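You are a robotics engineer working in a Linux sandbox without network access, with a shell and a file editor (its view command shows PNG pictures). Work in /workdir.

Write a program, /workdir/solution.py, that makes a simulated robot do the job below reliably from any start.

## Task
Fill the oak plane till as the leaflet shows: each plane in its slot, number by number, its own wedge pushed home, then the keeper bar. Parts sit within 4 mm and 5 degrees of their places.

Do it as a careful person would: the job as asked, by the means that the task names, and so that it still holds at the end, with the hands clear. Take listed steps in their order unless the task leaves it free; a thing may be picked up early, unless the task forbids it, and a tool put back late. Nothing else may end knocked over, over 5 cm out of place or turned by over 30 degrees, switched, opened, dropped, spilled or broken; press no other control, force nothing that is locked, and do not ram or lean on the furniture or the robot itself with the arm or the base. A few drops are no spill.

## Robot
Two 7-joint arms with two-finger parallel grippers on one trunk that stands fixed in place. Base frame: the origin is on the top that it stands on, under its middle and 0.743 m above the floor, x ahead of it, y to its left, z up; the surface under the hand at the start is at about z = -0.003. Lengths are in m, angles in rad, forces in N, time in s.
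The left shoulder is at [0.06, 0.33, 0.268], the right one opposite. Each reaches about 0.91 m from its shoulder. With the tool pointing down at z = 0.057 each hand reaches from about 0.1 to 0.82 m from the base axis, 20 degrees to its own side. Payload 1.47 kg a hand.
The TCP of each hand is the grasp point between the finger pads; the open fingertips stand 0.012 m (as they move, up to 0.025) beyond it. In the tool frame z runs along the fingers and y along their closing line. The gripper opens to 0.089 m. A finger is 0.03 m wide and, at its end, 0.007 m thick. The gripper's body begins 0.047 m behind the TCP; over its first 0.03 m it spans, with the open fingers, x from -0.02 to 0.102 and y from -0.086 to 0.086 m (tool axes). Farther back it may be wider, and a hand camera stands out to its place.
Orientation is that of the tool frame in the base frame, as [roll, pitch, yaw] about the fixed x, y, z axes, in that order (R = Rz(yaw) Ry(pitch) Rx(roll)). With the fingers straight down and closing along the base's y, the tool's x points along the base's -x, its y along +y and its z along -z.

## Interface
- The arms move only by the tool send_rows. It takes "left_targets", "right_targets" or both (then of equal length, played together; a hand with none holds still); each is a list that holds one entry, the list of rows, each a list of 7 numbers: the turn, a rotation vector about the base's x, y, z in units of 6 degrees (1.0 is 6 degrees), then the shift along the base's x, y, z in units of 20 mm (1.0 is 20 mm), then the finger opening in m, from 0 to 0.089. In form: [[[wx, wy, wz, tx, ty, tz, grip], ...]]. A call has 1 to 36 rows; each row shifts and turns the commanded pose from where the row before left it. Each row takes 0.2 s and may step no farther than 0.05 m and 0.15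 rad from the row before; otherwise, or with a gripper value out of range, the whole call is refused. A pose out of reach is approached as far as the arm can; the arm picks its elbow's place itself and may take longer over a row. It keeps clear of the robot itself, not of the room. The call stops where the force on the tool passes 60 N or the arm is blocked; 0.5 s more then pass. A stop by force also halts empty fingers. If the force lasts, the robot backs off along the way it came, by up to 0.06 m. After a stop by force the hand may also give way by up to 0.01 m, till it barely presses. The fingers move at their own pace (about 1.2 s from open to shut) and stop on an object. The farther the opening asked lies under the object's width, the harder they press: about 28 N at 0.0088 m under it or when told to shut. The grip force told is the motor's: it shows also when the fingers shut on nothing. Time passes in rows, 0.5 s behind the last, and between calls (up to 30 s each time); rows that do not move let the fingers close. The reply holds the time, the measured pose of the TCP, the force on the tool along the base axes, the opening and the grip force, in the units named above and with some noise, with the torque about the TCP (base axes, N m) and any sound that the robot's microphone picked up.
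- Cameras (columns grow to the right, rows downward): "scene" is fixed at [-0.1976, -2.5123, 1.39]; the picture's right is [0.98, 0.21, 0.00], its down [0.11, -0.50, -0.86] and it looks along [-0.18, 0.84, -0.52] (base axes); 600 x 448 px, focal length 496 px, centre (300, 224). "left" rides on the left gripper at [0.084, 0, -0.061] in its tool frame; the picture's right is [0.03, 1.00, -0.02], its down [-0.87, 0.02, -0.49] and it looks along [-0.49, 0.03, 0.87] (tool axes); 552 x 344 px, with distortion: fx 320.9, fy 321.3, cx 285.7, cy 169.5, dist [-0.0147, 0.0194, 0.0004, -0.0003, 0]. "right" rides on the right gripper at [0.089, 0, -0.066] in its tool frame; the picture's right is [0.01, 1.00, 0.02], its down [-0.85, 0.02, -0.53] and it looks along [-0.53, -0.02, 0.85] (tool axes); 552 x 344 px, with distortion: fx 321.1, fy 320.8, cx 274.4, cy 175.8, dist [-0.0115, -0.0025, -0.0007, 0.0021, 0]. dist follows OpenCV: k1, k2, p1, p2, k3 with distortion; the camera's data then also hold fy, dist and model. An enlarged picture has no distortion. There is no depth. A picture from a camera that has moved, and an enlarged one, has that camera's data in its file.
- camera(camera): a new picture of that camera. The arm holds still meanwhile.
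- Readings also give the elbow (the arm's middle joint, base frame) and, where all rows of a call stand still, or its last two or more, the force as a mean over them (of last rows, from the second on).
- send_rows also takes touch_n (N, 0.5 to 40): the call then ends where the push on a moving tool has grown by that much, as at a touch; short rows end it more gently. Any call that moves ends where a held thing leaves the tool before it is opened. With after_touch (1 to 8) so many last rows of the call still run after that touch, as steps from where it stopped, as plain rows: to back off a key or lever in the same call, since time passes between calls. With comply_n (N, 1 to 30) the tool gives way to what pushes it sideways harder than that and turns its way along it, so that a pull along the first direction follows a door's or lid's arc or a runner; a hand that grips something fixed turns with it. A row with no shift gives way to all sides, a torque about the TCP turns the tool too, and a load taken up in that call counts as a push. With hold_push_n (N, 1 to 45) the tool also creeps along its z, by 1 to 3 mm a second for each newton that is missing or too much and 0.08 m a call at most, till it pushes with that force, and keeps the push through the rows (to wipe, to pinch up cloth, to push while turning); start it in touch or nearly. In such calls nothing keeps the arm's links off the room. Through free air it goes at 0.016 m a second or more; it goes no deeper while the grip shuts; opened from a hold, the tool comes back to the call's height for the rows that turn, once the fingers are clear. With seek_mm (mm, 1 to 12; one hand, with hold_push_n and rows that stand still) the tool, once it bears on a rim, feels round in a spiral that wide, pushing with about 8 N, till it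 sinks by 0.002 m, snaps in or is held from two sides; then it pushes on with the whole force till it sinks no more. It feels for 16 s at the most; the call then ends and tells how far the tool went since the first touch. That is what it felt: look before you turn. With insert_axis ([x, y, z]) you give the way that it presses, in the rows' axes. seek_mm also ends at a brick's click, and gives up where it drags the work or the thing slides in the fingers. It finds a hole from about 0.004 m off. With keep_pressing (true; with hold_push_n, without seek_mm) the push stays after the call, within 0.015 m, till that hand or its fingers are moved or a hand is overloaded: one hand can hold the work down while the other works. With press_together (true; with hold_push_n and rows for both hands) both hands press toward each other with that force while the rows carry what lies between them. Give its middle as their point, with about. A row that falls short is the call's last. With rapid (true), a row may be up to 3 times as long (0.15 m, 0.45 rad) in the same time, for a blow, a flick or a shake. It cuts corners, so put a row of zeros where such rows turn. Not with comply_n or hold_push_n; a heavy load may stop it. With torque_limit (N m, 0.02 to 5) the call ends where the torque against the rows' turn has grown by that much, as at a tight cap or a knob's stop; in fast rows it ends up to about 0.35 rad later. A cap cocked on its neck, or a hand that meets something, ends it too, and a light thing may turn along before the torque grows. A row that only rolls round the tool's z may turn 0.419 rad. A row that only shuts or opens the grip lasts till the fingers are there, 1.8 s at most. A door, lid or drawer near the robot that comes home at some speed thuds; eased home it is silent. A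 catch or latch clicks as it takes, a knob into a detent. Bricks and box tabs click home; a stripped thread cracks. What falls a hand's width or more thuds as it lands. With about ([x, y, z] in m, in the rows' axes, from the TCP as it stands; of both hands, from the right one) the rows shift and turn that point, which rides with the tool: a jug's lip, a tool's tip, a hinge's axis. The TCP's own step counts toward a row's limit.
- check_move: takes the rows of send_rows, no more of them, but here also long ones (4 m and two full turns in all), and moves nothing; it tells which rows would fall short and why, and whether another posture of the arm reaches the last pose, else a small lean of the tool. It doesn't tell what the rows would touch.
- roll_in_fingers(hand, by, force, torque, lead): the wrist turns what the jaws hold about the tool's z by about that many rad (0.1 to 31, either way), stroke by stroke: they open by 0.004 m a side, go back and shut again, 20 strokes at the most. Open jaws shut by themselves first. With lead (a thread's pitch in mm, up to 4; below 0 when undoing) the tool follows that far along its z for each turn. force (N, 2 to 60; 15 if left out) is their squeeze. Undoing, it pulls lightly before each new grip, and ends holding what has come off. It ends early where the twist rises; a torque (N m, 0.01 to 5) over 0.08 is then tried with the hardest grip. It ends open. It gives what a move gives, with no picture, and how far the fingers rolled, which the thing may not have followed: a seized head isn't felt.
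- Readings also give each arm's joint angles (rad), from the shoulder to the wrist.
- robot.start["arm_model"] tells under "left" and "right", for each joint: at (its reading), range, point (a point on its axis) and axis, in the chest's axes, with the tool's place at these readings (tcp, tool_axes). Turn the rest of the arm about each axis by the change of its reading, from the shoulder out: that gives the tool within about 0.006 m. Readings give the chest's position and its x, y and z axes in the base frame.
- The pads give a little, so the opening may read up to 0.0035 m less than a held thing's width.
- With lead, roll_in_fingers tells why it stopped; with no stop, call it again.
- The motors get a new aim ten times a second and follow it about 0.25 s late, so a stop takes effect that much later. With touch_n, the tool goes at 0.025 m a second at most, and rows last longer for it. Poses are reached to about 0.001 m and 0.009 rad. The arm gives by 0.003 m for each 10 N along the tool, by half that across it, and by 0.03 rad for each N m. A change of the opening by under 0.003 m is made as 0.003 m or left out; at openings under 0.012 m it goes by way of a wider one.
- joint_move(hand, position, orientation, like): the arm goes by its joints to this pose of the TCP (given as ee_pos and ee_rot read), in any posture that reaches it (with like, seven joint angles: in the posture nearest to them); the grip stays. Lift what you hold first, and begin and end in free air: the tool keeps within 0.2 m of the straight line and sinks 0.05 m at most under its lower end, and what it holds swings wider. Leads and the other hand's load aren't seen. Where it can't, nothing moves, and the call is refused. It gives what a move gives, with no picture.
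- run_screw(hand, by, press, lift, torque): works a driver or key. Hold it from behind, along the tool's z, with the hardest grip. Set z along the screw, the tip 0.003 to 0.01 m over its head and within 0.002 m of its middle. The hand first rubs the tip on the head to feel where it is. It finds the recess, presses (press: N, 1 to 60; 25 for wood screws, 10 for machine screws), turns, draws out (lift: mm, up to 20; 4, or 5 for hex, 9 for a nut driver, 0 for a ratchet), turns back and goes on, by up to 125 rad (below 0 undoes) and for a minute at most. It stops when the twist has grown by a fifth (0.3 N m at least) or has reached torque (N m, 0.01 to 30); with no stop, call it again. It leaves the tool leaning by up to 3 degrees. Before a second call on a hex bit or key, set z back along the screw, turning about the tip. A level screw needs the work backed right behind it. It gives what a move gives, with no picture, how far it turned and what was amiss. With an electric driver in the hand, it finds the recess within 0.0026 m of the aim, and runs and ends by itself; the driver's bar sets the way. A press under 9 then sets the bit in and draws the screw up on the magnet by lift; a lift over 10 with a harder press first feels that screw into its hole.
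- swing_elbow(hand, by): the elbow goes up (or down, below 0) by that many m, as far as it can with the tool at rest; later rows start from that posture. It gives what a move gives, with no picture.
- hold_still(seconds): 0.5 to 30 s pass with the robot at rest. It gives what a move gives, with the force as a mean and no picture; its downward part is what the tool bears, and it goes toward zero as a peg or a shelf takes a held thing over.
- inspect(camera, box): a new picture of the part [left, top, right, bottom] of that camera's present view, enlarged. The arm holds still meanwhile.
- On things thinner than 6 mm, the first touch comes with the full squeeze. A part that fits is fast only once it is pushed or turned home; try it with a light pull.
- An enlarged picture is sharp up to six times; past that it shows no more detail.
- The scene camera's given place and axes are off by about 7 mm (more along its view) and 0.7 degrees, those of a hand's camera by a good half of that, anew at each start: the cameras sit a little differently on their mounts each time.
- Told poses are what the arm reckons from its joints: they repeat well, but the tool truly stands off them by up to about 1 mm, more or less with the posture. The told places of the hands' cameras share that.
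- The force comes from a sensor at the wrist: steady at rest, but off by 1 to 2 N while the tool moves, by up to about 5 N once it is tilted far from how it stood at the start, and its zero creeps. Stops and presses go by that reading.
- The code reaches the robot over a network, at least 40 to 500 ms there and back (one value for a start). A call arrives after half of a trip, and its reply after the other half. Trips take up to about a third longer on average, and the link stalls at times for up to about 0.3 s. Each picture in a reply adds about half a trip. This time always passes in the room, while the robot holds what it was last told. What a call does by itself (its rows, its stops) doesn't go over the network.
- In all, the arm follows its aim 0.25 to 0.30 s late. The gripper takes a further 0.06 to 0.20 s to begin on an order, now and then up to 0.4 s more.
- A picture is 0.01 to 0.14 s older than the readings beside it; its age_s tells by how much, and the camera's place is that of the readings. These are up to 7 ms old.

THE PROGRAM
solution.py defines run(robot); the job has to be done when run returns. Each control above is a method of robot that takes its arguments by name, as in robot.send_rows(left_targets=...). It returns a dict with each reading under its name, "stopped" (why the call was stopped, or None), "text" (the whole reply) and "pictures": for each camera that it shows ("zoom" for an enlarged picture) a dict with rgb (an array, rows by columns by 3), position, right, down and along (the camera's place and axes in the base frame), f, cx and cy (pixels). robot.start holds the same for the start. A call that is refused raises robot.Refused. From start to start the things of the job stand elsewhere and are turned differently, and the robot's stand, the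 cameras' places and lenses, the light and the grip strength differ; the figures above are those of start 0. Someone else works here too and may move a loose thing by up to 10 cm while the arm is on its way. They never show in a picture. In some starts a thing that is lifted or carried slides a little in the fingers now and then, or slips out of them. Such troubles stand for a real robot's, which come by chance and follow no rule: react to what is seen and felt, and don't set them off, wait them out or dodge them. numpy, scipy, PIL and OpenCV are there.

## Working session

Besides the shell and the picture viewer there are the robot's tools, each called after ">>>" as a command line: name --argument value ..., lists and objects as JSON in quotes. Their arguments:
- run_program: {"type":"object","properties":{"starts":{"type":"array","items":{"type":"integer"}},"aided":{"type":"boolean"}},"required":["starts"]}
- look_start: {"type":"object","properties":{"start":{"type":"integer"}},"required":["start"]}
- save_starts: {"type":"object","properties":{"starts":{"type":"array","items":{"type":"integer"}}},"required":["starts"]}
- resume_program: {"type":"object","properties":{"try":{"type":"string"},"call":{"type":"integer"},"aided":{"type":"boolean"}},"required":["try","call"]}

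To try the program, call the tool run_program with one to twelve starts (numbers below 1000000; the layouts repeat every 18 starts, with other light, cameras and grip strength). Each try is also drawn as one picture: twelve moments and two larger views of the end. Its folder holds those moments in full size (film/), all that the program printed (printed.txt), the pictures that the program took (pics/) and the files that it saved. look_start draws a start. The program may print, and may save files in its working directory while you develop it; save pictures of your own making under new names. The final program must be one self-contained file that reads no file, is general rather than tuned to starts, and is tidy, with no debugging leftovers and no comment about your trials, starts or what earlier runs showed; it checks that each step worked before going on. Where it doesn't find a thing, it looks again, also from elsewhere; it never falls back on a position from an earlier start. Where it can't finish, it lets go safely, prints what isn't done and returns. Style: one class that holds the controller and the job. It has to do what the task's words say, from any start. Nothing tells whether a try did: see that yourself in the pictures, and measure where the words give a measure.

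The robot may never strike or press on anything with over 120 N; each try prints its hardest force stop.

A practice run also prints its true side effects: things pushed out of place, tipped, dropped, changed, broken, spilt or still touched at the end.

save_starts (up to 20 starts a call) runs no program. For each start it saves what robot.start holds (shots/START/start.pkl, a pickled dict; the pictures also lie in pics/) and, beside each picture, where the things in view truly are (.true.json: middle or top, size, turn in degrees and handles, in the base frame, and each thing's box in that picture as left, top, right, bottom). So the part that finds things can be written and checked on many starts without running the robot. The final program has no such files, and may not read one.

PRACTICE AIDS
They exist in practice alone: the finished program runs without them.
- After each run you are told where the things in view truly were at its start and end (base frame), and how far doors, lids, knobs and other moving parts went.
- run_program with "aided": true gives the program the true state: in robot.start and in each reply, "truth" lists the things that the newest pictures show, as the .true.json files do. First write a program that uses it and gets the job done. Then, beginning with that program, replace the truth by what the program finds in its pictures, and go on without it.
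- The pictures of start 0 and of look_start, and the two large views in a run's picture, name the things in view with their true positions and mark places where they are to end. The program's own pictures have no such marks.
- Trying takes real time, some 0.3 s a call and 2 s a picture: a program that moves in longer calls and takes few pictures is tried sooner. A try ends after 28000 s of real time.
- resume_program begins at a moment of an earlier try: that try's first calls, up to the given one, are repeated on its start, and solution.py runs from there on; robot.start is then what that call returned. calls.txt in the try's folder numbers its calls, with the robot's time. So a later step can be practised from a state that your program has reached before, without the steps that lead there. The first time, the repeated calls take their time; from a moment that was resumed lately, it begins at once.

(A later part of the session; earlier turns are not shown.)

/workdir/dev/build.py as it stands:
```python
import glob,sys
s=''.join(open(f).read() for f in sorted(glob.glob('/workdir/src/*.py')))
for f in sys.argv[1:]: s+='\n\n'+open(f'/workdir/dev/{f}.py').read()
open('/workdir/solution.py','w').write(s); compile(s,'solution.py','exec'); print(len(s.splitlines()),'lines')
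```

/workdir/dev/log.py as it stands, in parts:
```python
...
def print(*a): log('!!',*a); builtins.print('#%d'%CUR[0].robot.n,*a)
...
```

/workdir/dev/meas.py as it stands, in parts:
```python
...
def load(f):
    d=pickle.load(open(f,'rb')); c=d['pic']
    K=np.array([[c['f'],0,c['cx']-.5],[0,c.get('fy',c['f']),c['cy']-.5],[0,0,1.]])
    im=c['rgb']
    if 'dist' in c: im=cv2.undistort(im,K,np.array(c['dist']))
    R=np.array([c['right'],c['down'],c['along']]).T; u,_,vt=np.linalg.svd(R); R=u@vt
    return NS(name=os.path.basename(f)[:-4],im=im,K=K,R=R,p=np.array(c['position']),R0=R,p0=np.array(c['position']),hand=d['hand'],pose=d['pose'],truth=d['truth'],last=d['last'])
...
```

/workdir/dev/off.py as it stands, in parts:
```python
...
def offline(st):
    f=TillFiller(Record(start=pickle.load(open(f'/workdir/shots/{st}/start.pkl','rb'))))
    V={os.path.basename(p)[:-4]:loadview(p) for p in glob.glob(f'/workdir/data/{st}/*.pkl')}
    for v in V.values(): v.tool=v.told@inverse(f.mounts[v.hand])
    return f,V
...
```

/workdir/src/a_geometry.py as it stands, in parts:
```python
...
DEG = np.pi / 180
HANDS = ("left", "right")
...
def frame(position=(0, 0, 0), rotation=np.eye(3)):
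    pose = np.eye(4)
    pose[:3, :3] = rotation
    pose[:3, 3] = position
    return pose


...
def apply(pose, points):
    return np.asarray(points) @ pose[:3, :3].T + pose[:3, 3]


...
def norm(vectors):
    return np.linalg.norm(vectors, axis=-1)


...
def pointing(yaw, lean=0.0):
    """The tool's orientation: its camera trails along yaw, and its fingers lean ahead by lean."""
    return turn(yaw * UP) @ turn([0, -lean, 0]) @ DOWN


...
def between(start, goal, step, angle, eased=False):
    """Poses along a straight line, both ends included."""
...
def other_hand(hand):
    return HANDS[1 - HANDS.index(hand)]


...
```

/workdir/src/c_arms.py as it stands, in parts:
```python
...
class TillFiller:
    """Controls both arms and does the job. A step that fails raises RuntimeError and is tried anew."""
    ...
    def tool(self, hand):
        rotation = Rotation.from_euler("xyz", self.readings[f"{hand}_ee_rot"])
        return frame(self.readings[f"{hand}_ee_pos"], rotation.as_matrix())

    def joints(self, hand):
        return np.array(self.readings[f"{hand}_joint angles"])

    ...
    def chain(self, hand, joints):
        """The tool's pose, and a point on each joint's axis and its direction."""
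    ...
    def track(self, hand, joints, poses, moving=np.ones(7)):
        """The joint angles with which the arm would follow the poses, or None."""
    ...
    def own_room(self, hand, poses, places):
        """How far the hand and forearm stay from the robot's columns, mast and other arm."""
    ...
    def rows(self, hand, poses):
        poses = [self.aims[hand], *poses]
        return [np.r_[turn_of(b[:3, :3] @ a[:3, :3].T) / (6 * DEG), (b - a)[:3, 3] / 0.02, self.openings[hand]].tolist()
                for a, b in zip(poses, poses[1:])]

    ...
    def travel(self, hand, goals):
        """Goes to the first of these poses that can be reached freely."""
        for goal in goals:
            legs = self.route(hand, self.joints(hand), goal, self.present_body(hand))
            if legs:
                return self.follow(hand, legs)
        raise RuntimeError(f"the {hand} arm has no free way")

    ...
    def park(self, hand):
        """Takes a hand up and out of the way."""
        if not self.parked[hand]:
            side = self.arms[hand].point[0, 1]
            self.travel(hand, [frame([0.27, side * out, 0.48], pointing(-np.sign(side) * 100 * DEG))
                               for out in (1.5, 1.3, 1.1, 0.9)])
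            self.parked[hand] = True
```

View /tmp/o.png

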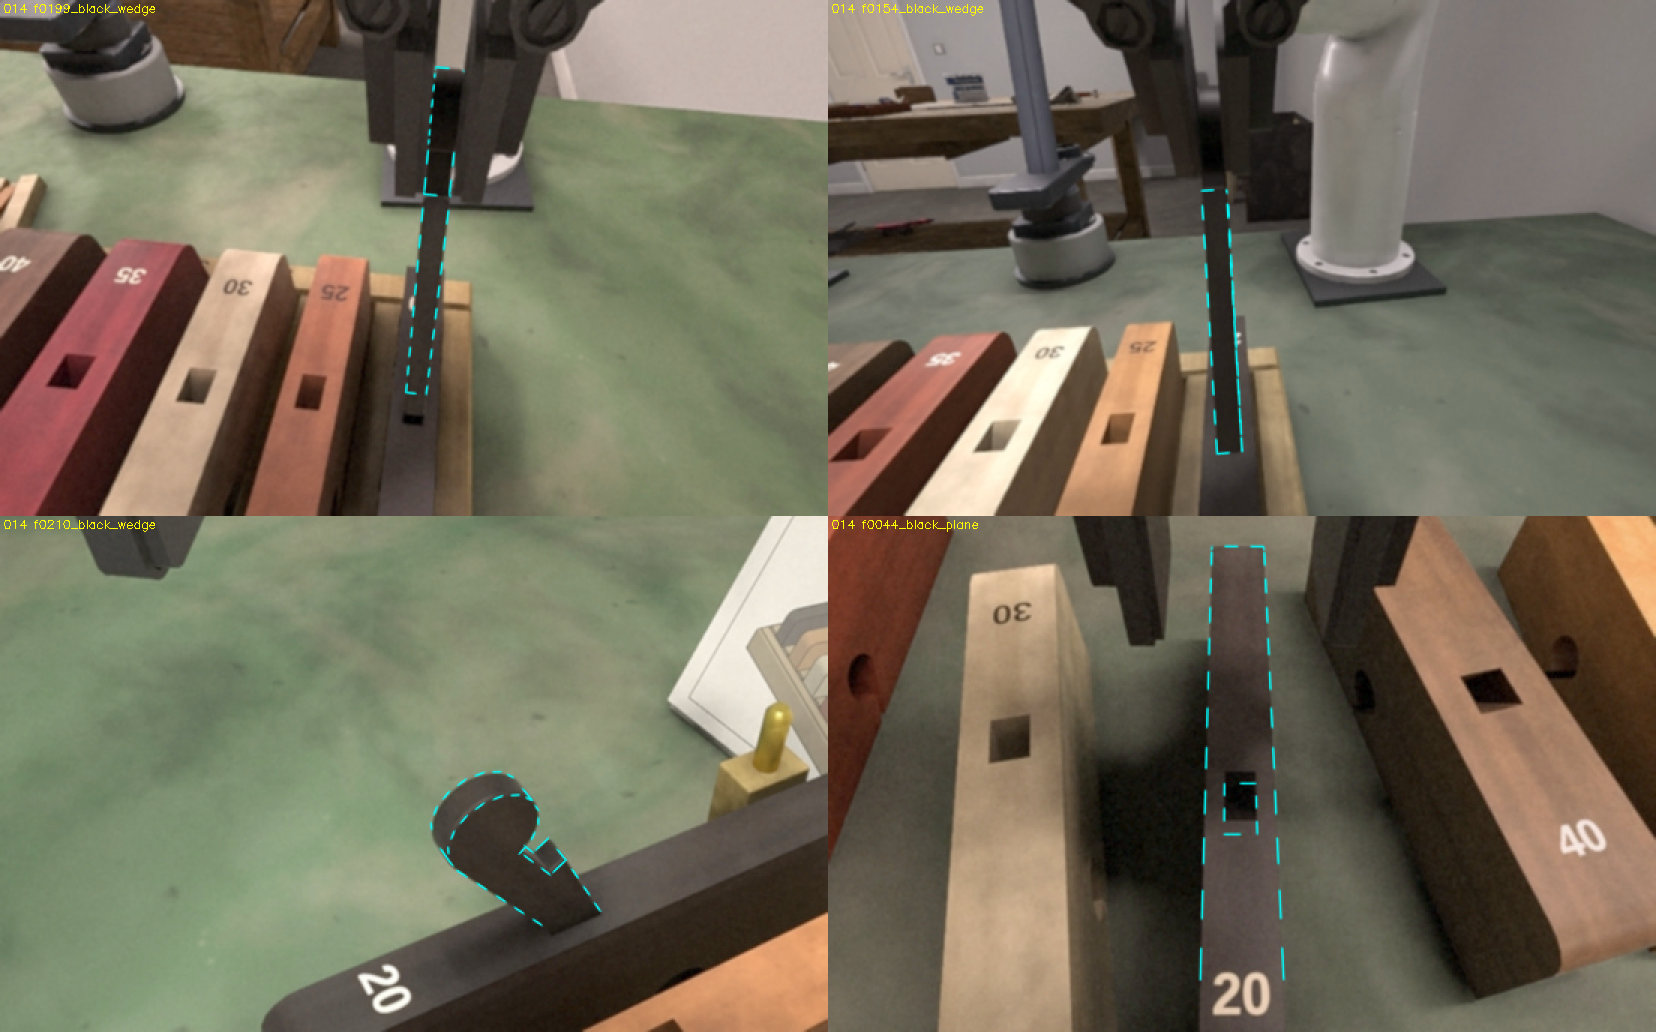

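```bash
cd /workdir && cat > dev/selfcol.py <<'E'
def run(robot):
    f=TillFiller(robot); rng=np.random.default_rng(1); out=[]
    f.walls=[np.array([0,-1,0,-.66])]
    for h in HANDS: f.park(h)
    for h,others in (('left',[None,(.33,-.05,.33,0,0),(.35,-.15,.33,90,25)]),('right',[None,(.33,.15,.33,180,0),(.35,.3,.33,-90,25)])):
        for o in others:
            f.park(h)
            if o is None: f.park(other_hand(h))
            else: f.travel(other_hand(h),[frame(o[:3],pointing(o[3]*DEG,o[4]*DEG))])
            for yaw in (180,90,-90):
                try: f.travel(h,[frame([.36,.42*(1 if h=='left' else -1),.33],pointing(yaw*DEG))])
                except RuntimeError: continue
                for k in range(16):
                    goal=frame([rng.uniform(-.05,.2 if o is None else .45),rng.uniform(-.45,.45),rng.uniform(.05,.35)],pointing((yaw+rng.uniform(-50,50))*DEG,rng.uniform(-50,50)*DEG))
                    S=f.tool(h); poses=between(S,goal,norm((goal-S)[:3,3])/34.5,1)[1:]
                    rep=robot.check_move(**{h+'_targets':[f.rows(h,poses)]})
                    out.append(dict(h=h,poses=poses,text=rep['text'],readings={k:v for k,v in f.readings.items() if k not in('pictures','truth')}))
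        f.park(h)
    import pickle; pickle.dump(out,open('col.pkl','wb'))
E
python3 dev/build.py selfcol
```

```text
1539 lines
```

>>> run_program --starts '[1,4]' --aided true

```text
start 1: the program ran to its end; ended at 129 s after 319 calls; force stops 0; side effects: none; picture: runs/015_start1/film.png
truly, at the start (base frame, m): black plane middle [0.257, 0.421, 0.025], turned 174.0 degrees; black wedge middle [0.341, -0.109, 0.012], turned 172.0 degrees; orange plane middle [0.289, 0.268, 0.025], turned 176.0 degrees; orange wedge middle [0.323, -0.234, 0.012], turned 172.0 degrees; cream plane middle [0.252, 0.485, 0.025], turned 5.0 degrees; cream wedge middle [0.329, -0.192, 0.012], turned 172.0 degrees; red plane middle [0.348, 0.579, 0.025], turned -5.0 degrees; red wedge middle [0.317, -0.275, 0.012], turned 172.0 degrees; brown plane middle [0.284, 0.344, 0.025], turned -171.0 degrees; brown wedge middle [0.335, -0.151, 0.012], turned 172.0 degrees; keeper bar middle [0.282, -0.402, -0.001], turned 136.0 degrees; leaflet middle [0.588, 0.021, 0.125], turned -100.0 degrees; oak plane till middle [0.34, 0.072, 0.046], turned -94.0 degrees; wedge rest middle [0.327, -0.192, 0.0], turned -98.0 degrees
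truly, at the end (base frame, m): black plane middle [0.257, 0.421, 0.025], turned 174.0 degrees; black wedge middle [0.341, -0.109, 0.012], turned 172.0 degrees; orange plane middle [0.289, 0.268, 0.025], turned 176.0 degrees; orange wedge middle [0.323, -0.234, 0.012], turned 172.0 degrees; cream plane middle [0.252, 0.485, 0.025], turned 5.0 degrees; cream wedge middle [0.329, -0.192, 0.012], turned 172.0 degrees; red plane middle [0.348, 0.579, 0.025], turned -5.0 degrees; red wedge middle [0.317, -0.275, 0.012], turned 172.0 degrees; brown plane middle [0.284, 0.344, 0.025], turned -171.0 degrees; brown wedge middle [0.335, -0.151, 0.012], turned 172.0 degrees; keeper bar middle [0.282, -0.402, -0.001], turned 136.0 degrees; oak plane till middle [0.34, 0.072, 0.046], turned -94.0 degrees; leaflet middle [0.588, 0.021, 0.125], turned -100.0 degrees

start 4: the program ran to its end; ended at 135 s after 319 calls; force stops 0; side effects: none; picture: runs/015_start4/film.png
truly, at the start (base frame, m): black plane middle [0.321, 0.365, 0.026], turned -4.0 degrees; black wedge middle [0.227, -0.14, 0.012], turned 14.0 degrees; orange plane middle [0.409, 0.663, 0.026], turned -144.0 degrees; orange wedge middle [0.197, -0.017, 0.012], turned 14.0 degrees; cream plane middle [0.43, 0.474, 0.026], turned -10.0 degrees; cream wedge middle [0.237, -0.181, 0.012], turned 14.0 degrees; red plane middle [0.36, 0.556, 0.026], turned 173.0 degrees; red wedge middle [0.439, -0.126, 0.005], turned 94.0 degrees; brown plane middle [0.274, 0.449, 0.026], turned 163.0 degrees; brown wedge middle [0.207, -0.058, 0.012], turned 14.0 degrees; keeper bar middle [0.465, -0.332, 0.0], turned -142.0 degrees; oak plane till middle [0.344, 0.184, 0.048], turned -95.0 degrees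; leaflet middle [0.596, 0.209, 0.126], turned -89.0 degrees; wedge rest middle [0.215, -0.098, 0.0], turned -76.0 degrees
truly, at the end (base frame, m): black plane middle [0.321, 0.365, 0.026], turned -4.0 degrees; black wedge middle [0.227, -0.14, 0.012], turned 14.0 degrees; orange plane middle [0.409, 0.663, 0.026], turned -144.0 degrees; orange wedge middle [0.197, -0.017, 0.012], turned 14.0 degrees; cream plane middle [0.43, 0.474, 0.026], turned -10.0 degrees; cream wedge middle [0.237, -0.181, 0.012], turned 14.0 degrees; red plane middle [0.36, 0.556, 0.026], turned 173.0 degrees; red wedge middle [0.439, -0.126, 0.005], turned 94.0 degrees; brown plane middle [0.274, 0.449, 0.026], turned 163.0 degrees; brown wedge middle [0.207, -0.058, 0.012], turned 14.0 degrees; keeper bar middle [0.465, -0.332, 0.0], turned -142.0 degrees; oak plane till middle [0.344, 0.184, 0.048], turned -95.0 degrees; leaflet middle [0.596, 0.209, 0.126], turned -89.0 degrees
```

```bash
cd /workdir && cat > /tmp/a.py <<'E'
import sys,re,collections; sys.path.insert(0,'/workdir/dev')
from off import *
for st in (1,4):
    D=pickle.load(open(f'/workdir/runs/015_start{st}/col.pkl','rb')); f,_=offline(st); R=collections.defaultdict(list)
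    for d in D:
        m=re.search(r'row (\d+): ([^;)]*)',d['text'])
        f.readings=d['readings']; h=d['h']
        k=int(m.group(1)) if m else len(d['poses'])
        q=f.track(h,f.joints(h),d['poses'][:k])
        if q is None: continue
        poses,places,_=map(np.array,zip(*(f.chain(h,j) for j in q)))
        r=f.own_room(h,poses,places)
        R[m.group(2)[:50] if m else 'ok'].append((r[-1],r[:-1].min() if k>1 else 1,poses[-1],places[-1],h))
    for k,v in R.items():
        print(st,k,len(v),'room at stop',np.sort([x[0] for x in v])[::-1][:14]*1e3,'min passed',min(x[1] for x in v)*1e3)
        if 'meet' in k:
            for x in sorted(v,key=lambda x:-x[0])[:5]: print('    ',x[4],'%.0f'%(x[0]*1e3),x[2][:3,3],'wrist',x[3][5],'elbow',x[3][3])
E
python3 /tmp/a.py
```

```text
1 the arm would meet the robot's body 71 room at stop [29.93 24.24 21.97 18.76 18.21 16.44 16.09 15.93 15.   14.76 14.12 13.55 12.46 10.53] min passed -105.85707511635687
     right 30 [ 0.09 -0.05  0.18] wrist [-0.02 -0.19  0.37] elbow [-0.21 -0.38  0.15]
     right 24 [ 0.15 -0.4   0.31] wrist [ 0.17 -0.3   0.55] elbow [-0.17 -0.31  0.46]
     left 22 [0.17 0.3  0.28] wrist [0.14 0.21 0.52] elbow [-0.19  0.24  0.41]
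     left 19 [0.19 0.4  0.21] wrist [0.13 0.33 0.45] elbow [-0.2   0.23  0.39]
     left 18 [0.17 0.24 0.2 ] wrist [0.09 0.26 0.44] elbow [-0.23  0.36  0.34]
1 ok 120 room at stop [174.57 171.22 170.86 170.84 170.42 168.3  167.75 161.56 148.26 146.75 143.   141.97 135.01 131.94] min passed -92.78552696921093
1 the arm would meet the other arm 87 room at stop [76.98 74.18 56.01 54.29 53.11 46.49 44.93 37.8  32.21 12.85  6.8   6.15  2.99  1.42] min passed -98.65993599699036
     right 77 [0.13 0.16 0.3 ] wrist [0.19 0.08 0.54] elbow [ 0.04 -0.24  0.55]
     left 74 [ 0.17 -0.15  0.2 ] wrist [ 0.18 -0.03  0.43] elbow [0.08 0.28 0.56]
     right 56 [0.11 0.16 0.33] wrist [0.17 0.04 0.54] elbow [-0.03 -0.25  0.54]
     right 54 [0.14 0.21 0.26] wrist [0.18 0.06 0.47] elbow [ 0.13 -0.28  0.55]
     left 53 [ 0.13 -0.17  0.27] wrist [ 0.17 -0.08  0.51] elbow [0.01 0.23 0.54]
1 joint 2, 4 at its end (1 is at the shoulder 3 room at stop [-28.63 -31.73 -41.85] min passed -32.57908788468961
1 joint 7 at its end (1 is at the shoulder 1 room at stop [22.88] min passed 16.712085941220202
4 the arm would meet the robot's body 72 room at stop [29.85 26.76 24.21 22.18 18.62 18.09 16.46 16.14 15.9  15.13 14.8  14.1  13.7  12.42] min passed -105.44374719516634
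     right 30 [ 0.09 -0.05  0.18] wrist [-0.02 -0.19  0.37] elbow [-0.21 -0.38  0.15]
     left 27 [0.18 0.35 0.15] wrist [0.2  0.26 0.39] elbow [-0.12  0.33  0.51]
     right 24 [ 0.15 -0.4   0.31] wrist [ 0.17 -0.3   0.55] elbow [-0.17 -0.31  0.46]
     left 22 [0.17 0.3  0.28] wrist [0.14 0.21 0.52] elbow [-0.19  0.24  0.4 ]
     left 19 [0.19 0.4  0.21] wrist [0.13 0.33 0.45] elbow [-0.19  0.23  0.39]
4 ok 116 room at stop [174.55 171.14 170.83 170.81 170.37 168.21 167.74 161.45 148.28 146.63 142.94 142.02 135.01 131.83] min passed -92.45450288834168
4 the arm would meet the other arm 89 room at stop [76.52 74.21 59.25 56.18 54.25 51.63 44.86 37.81 32.14 13.16  7.09  6.37  3.16  1.49] min passed -99.06731990466822
     right 77 [0.13 0.16 0.3 ] wrist [0.19 0.08 0.54] elbow [ 0.03 -0.24  0.55]
     left 74 [ 0.17 -0.15  0.2 ] wrist [ 0.18 -0.03  0.43] elbow [0.08 0.28 0.56]
     left 59 [ 0.13 -0.17  0.27] wrist [ 0.17 -0.08  0.51] elbow [0.02 0.23 0.55]
     right 56 [0.11 0.16 0.33] wrist [0.17 0.04 0.54] elbow [-0.03 -0.25  0.54]
     right 54 [0.14 0.21 0.26] wrist [0.18 0.06 0.47] elbow [ 0.14 -0.28  0.55]
4 joint 2, 4 at its end (1 is at the shoulder 4 room at stop [-28.01 -28.67 -32.26 -41.79] min passed -32.52914597579684
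4 joint 7 at its end (1 is at the shoulder 1 room at stop [23.21] min passed 17.17984712398546
```

```bash
cd /workdir && cat > /tmp/a.py <<'E'
import sys,re,collections; sys.path.insert(0,'/workdir/dev')
from off import *
R=collections.defaultdict(list)
def segs(T,p,mount): return dict(col=np.linspace([*p[0,:2],0],p[1],12),up=np.linspace(p[1],p[3],12),fore=np.linspace(p[3],p[5],12),wr=np.linspace(p[5],apply(T,[0,0,-.2]),6),hand=np.linspace(apply(T,[0,0,-.2]),apply(T,[0,0,-.06]),8),fing=np.linspace(apply(T,[0,0,-.06]),T[:3,3],4),cam=(T@mount)[None,:3,3])
for st in (1,):
    D=pickle.load(open(f'/workdir/runs/015_start{st}/col.pkl','rb')); f,_=offline(st)
    for d in D:
        m=re.search(r'row (\d+): ([^;)]*)',d['text'])
        f.readings=d['readings']; h=d['h']; o=other_hand(h)
        k=int(m.group(1)) if m else len(d['poses'])
        q=f.track(h,f.joints(h),d['poses'][:k])
        if q is None: continue
        O=segs(*f.chain(o,f.joints(o))[:2],f.mounts[o])
        for i,j in enumerate(q):
            S=segs(*f.chain(h,j)[:2],f.mounts[h]); dist={(a,b):norm(S[a][:,None]-O[b]).min() for a in S for b in O if a!='col'}
            dist.update({(a,'own'+b):norm(S[a][:,None]-S[b]).min() for a in('wr','hand','fing','cam') for b in('col','up')})
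            R[m.group(2)[18:30] if m and i==k-1 else 'ok'].append(dist)
ok={p:min(d[p] for d in R['ok']) for p in R['ok'][0]}
print({p:round(v*1e3) for p,v in ok.items() if v<.25})
for k in R:
    if k!='ok':
        C=collections.defaultdict(list)
        for d in R[k]:
            p=min(d,key=lambda p:d[p]-min(ok[p],.2)); C[p].append(round(d[p]*1e3))
        print(k); [print('  ',p,sorted(v)) for p,v in C.items()]
E
python3 /tmp/a.py
```

```text
{('fore', 'col'): 133, ('fore', 'up'): 133, ('fore', 'fore'): 145, ('fore', 'wr'): 125, ('fore', 'hand'): 124, ('fore', 'fing'): 74, ('fore', 'cam'): 135, ('wr', 'col'): 118, ('wr', 'up'): 97, ('wr', 'fore'): 81, ('wr', 'wr'): 97, ('wr', 'hand'): 82, ('wr', 'fing'): 71, ('wr', 'cam'): 57, ('hand', 'col'): 118, ('hand', 'up'): 97, ('hand', 'fore'): 81, ('hand', 'wr'): 97, ('hand', 'hand'): 62, ('hand', 'fing'): 51, ('hand', 'cam'): 36, ('fing', 'col'): 134, ('fing', 'up'): 134, ('fing', 'fore'): 186, ('fing', 'wr'): 172, ('fing', 'hand'): 62, ('fing', 'fing'): 46, ('fing', 'cam'): 64, ('cam', 'col'): 113, ('cam', 'up'): 125, ('cam', 'fore'): 158, ('cam', 'wr'): 151, ('cam', 'hand'): 33, ('cam', 'fing'): 30, ('cam', 'cam'): 37, ('wr', 'owncol'): 99, ('wr', 'ownup'): 99, ('hand', 'owncol'): 103, ('hand', 'ownup'): 103, ('fing', 'owncol'): 72, ('fing', 'ownup'): 78, ('cam', 'owncol'): 86, ('cam', 'ownup'): 88}
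 the robot's
   ('hand', 'owncol') [101, 110, 111, 113, 116, 118, 120, 122, 122, 122, 122, 124, 128, 130, 131, 133, 136, 136, 136, 137, 137, 137, 138, 138, 139, 140, 140, 141, 141, 141, 142, 143, 145, 145, 147, 147, 239]
   ('fing', 'owncol') [66]
   ('fing', 'ownup') [78, 105, 110, 121]
   ('wr', 'owncol') [116, 122, 123, 199]
   ('wr', 'ownup') [214, 229, 257]
   ('cam', 'ownup') [85, 93, 103, 110, 214]
   ('fing', 'col') [138, 159, 160, 163, 255, 280]
   ('cam', 'owncol') [82, 178, 187]
   ('fore', 'fore') [195, 244]
   ('fing', 'up') [204]
   ('cam', 'up') [117, 229, 266]
   ('cam', 'fore') [251]
   ('wr', 'fore') [73]
 the other a
   ('fing', 'up') [127, 139, 162, 167, 170, 170, 174, 180, 181, 184, 209, 215]
   ('fing', 'col') [130, 140, 145, 150, 157, 160, 167, 198]
   ('fore', 'up') [169, 213]
   ('cam', 'up') [113, 124, 135, 136, 142, 142, 148, 149, 152, 161, 161, 162, 172]
   ('fore', 'fore') [122, 125, 142, 151, 165, 189]
   ('fore', 'cam') [124, 129]
   ('wr', 'cam') [40, 44, 57]
   ('wr', 'up') [72]
   ('wr', 'hand') [58, 67, 74, 79, 81, 83, 88, 88, 91, 95, 106, 111, 114]
   ('fore', 'wr') [105, 129]
   ('wr', 'wr') [79, 83, 83, 84, 86, 89, 105]
   ('fore', 'hand') [118, 137, 140, 157, 179]
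   ('hand', 'fing') [37, 49]
   ('hand', 'col') [91]
   ('cam', 'col') [91, 103, 112, 167]
   ('wr', 'fing') [55, 85]
   ('hand', 'cam') [45]
   ('hand', 'hand') [45]
   ('fore', 'col') [112]
   ('wr', 'col') [158]
end (1 is at
   ('wr', 'owncol') [106, 116, 118]
 (1 is at th
   ('fore', 'fore') [158]
```

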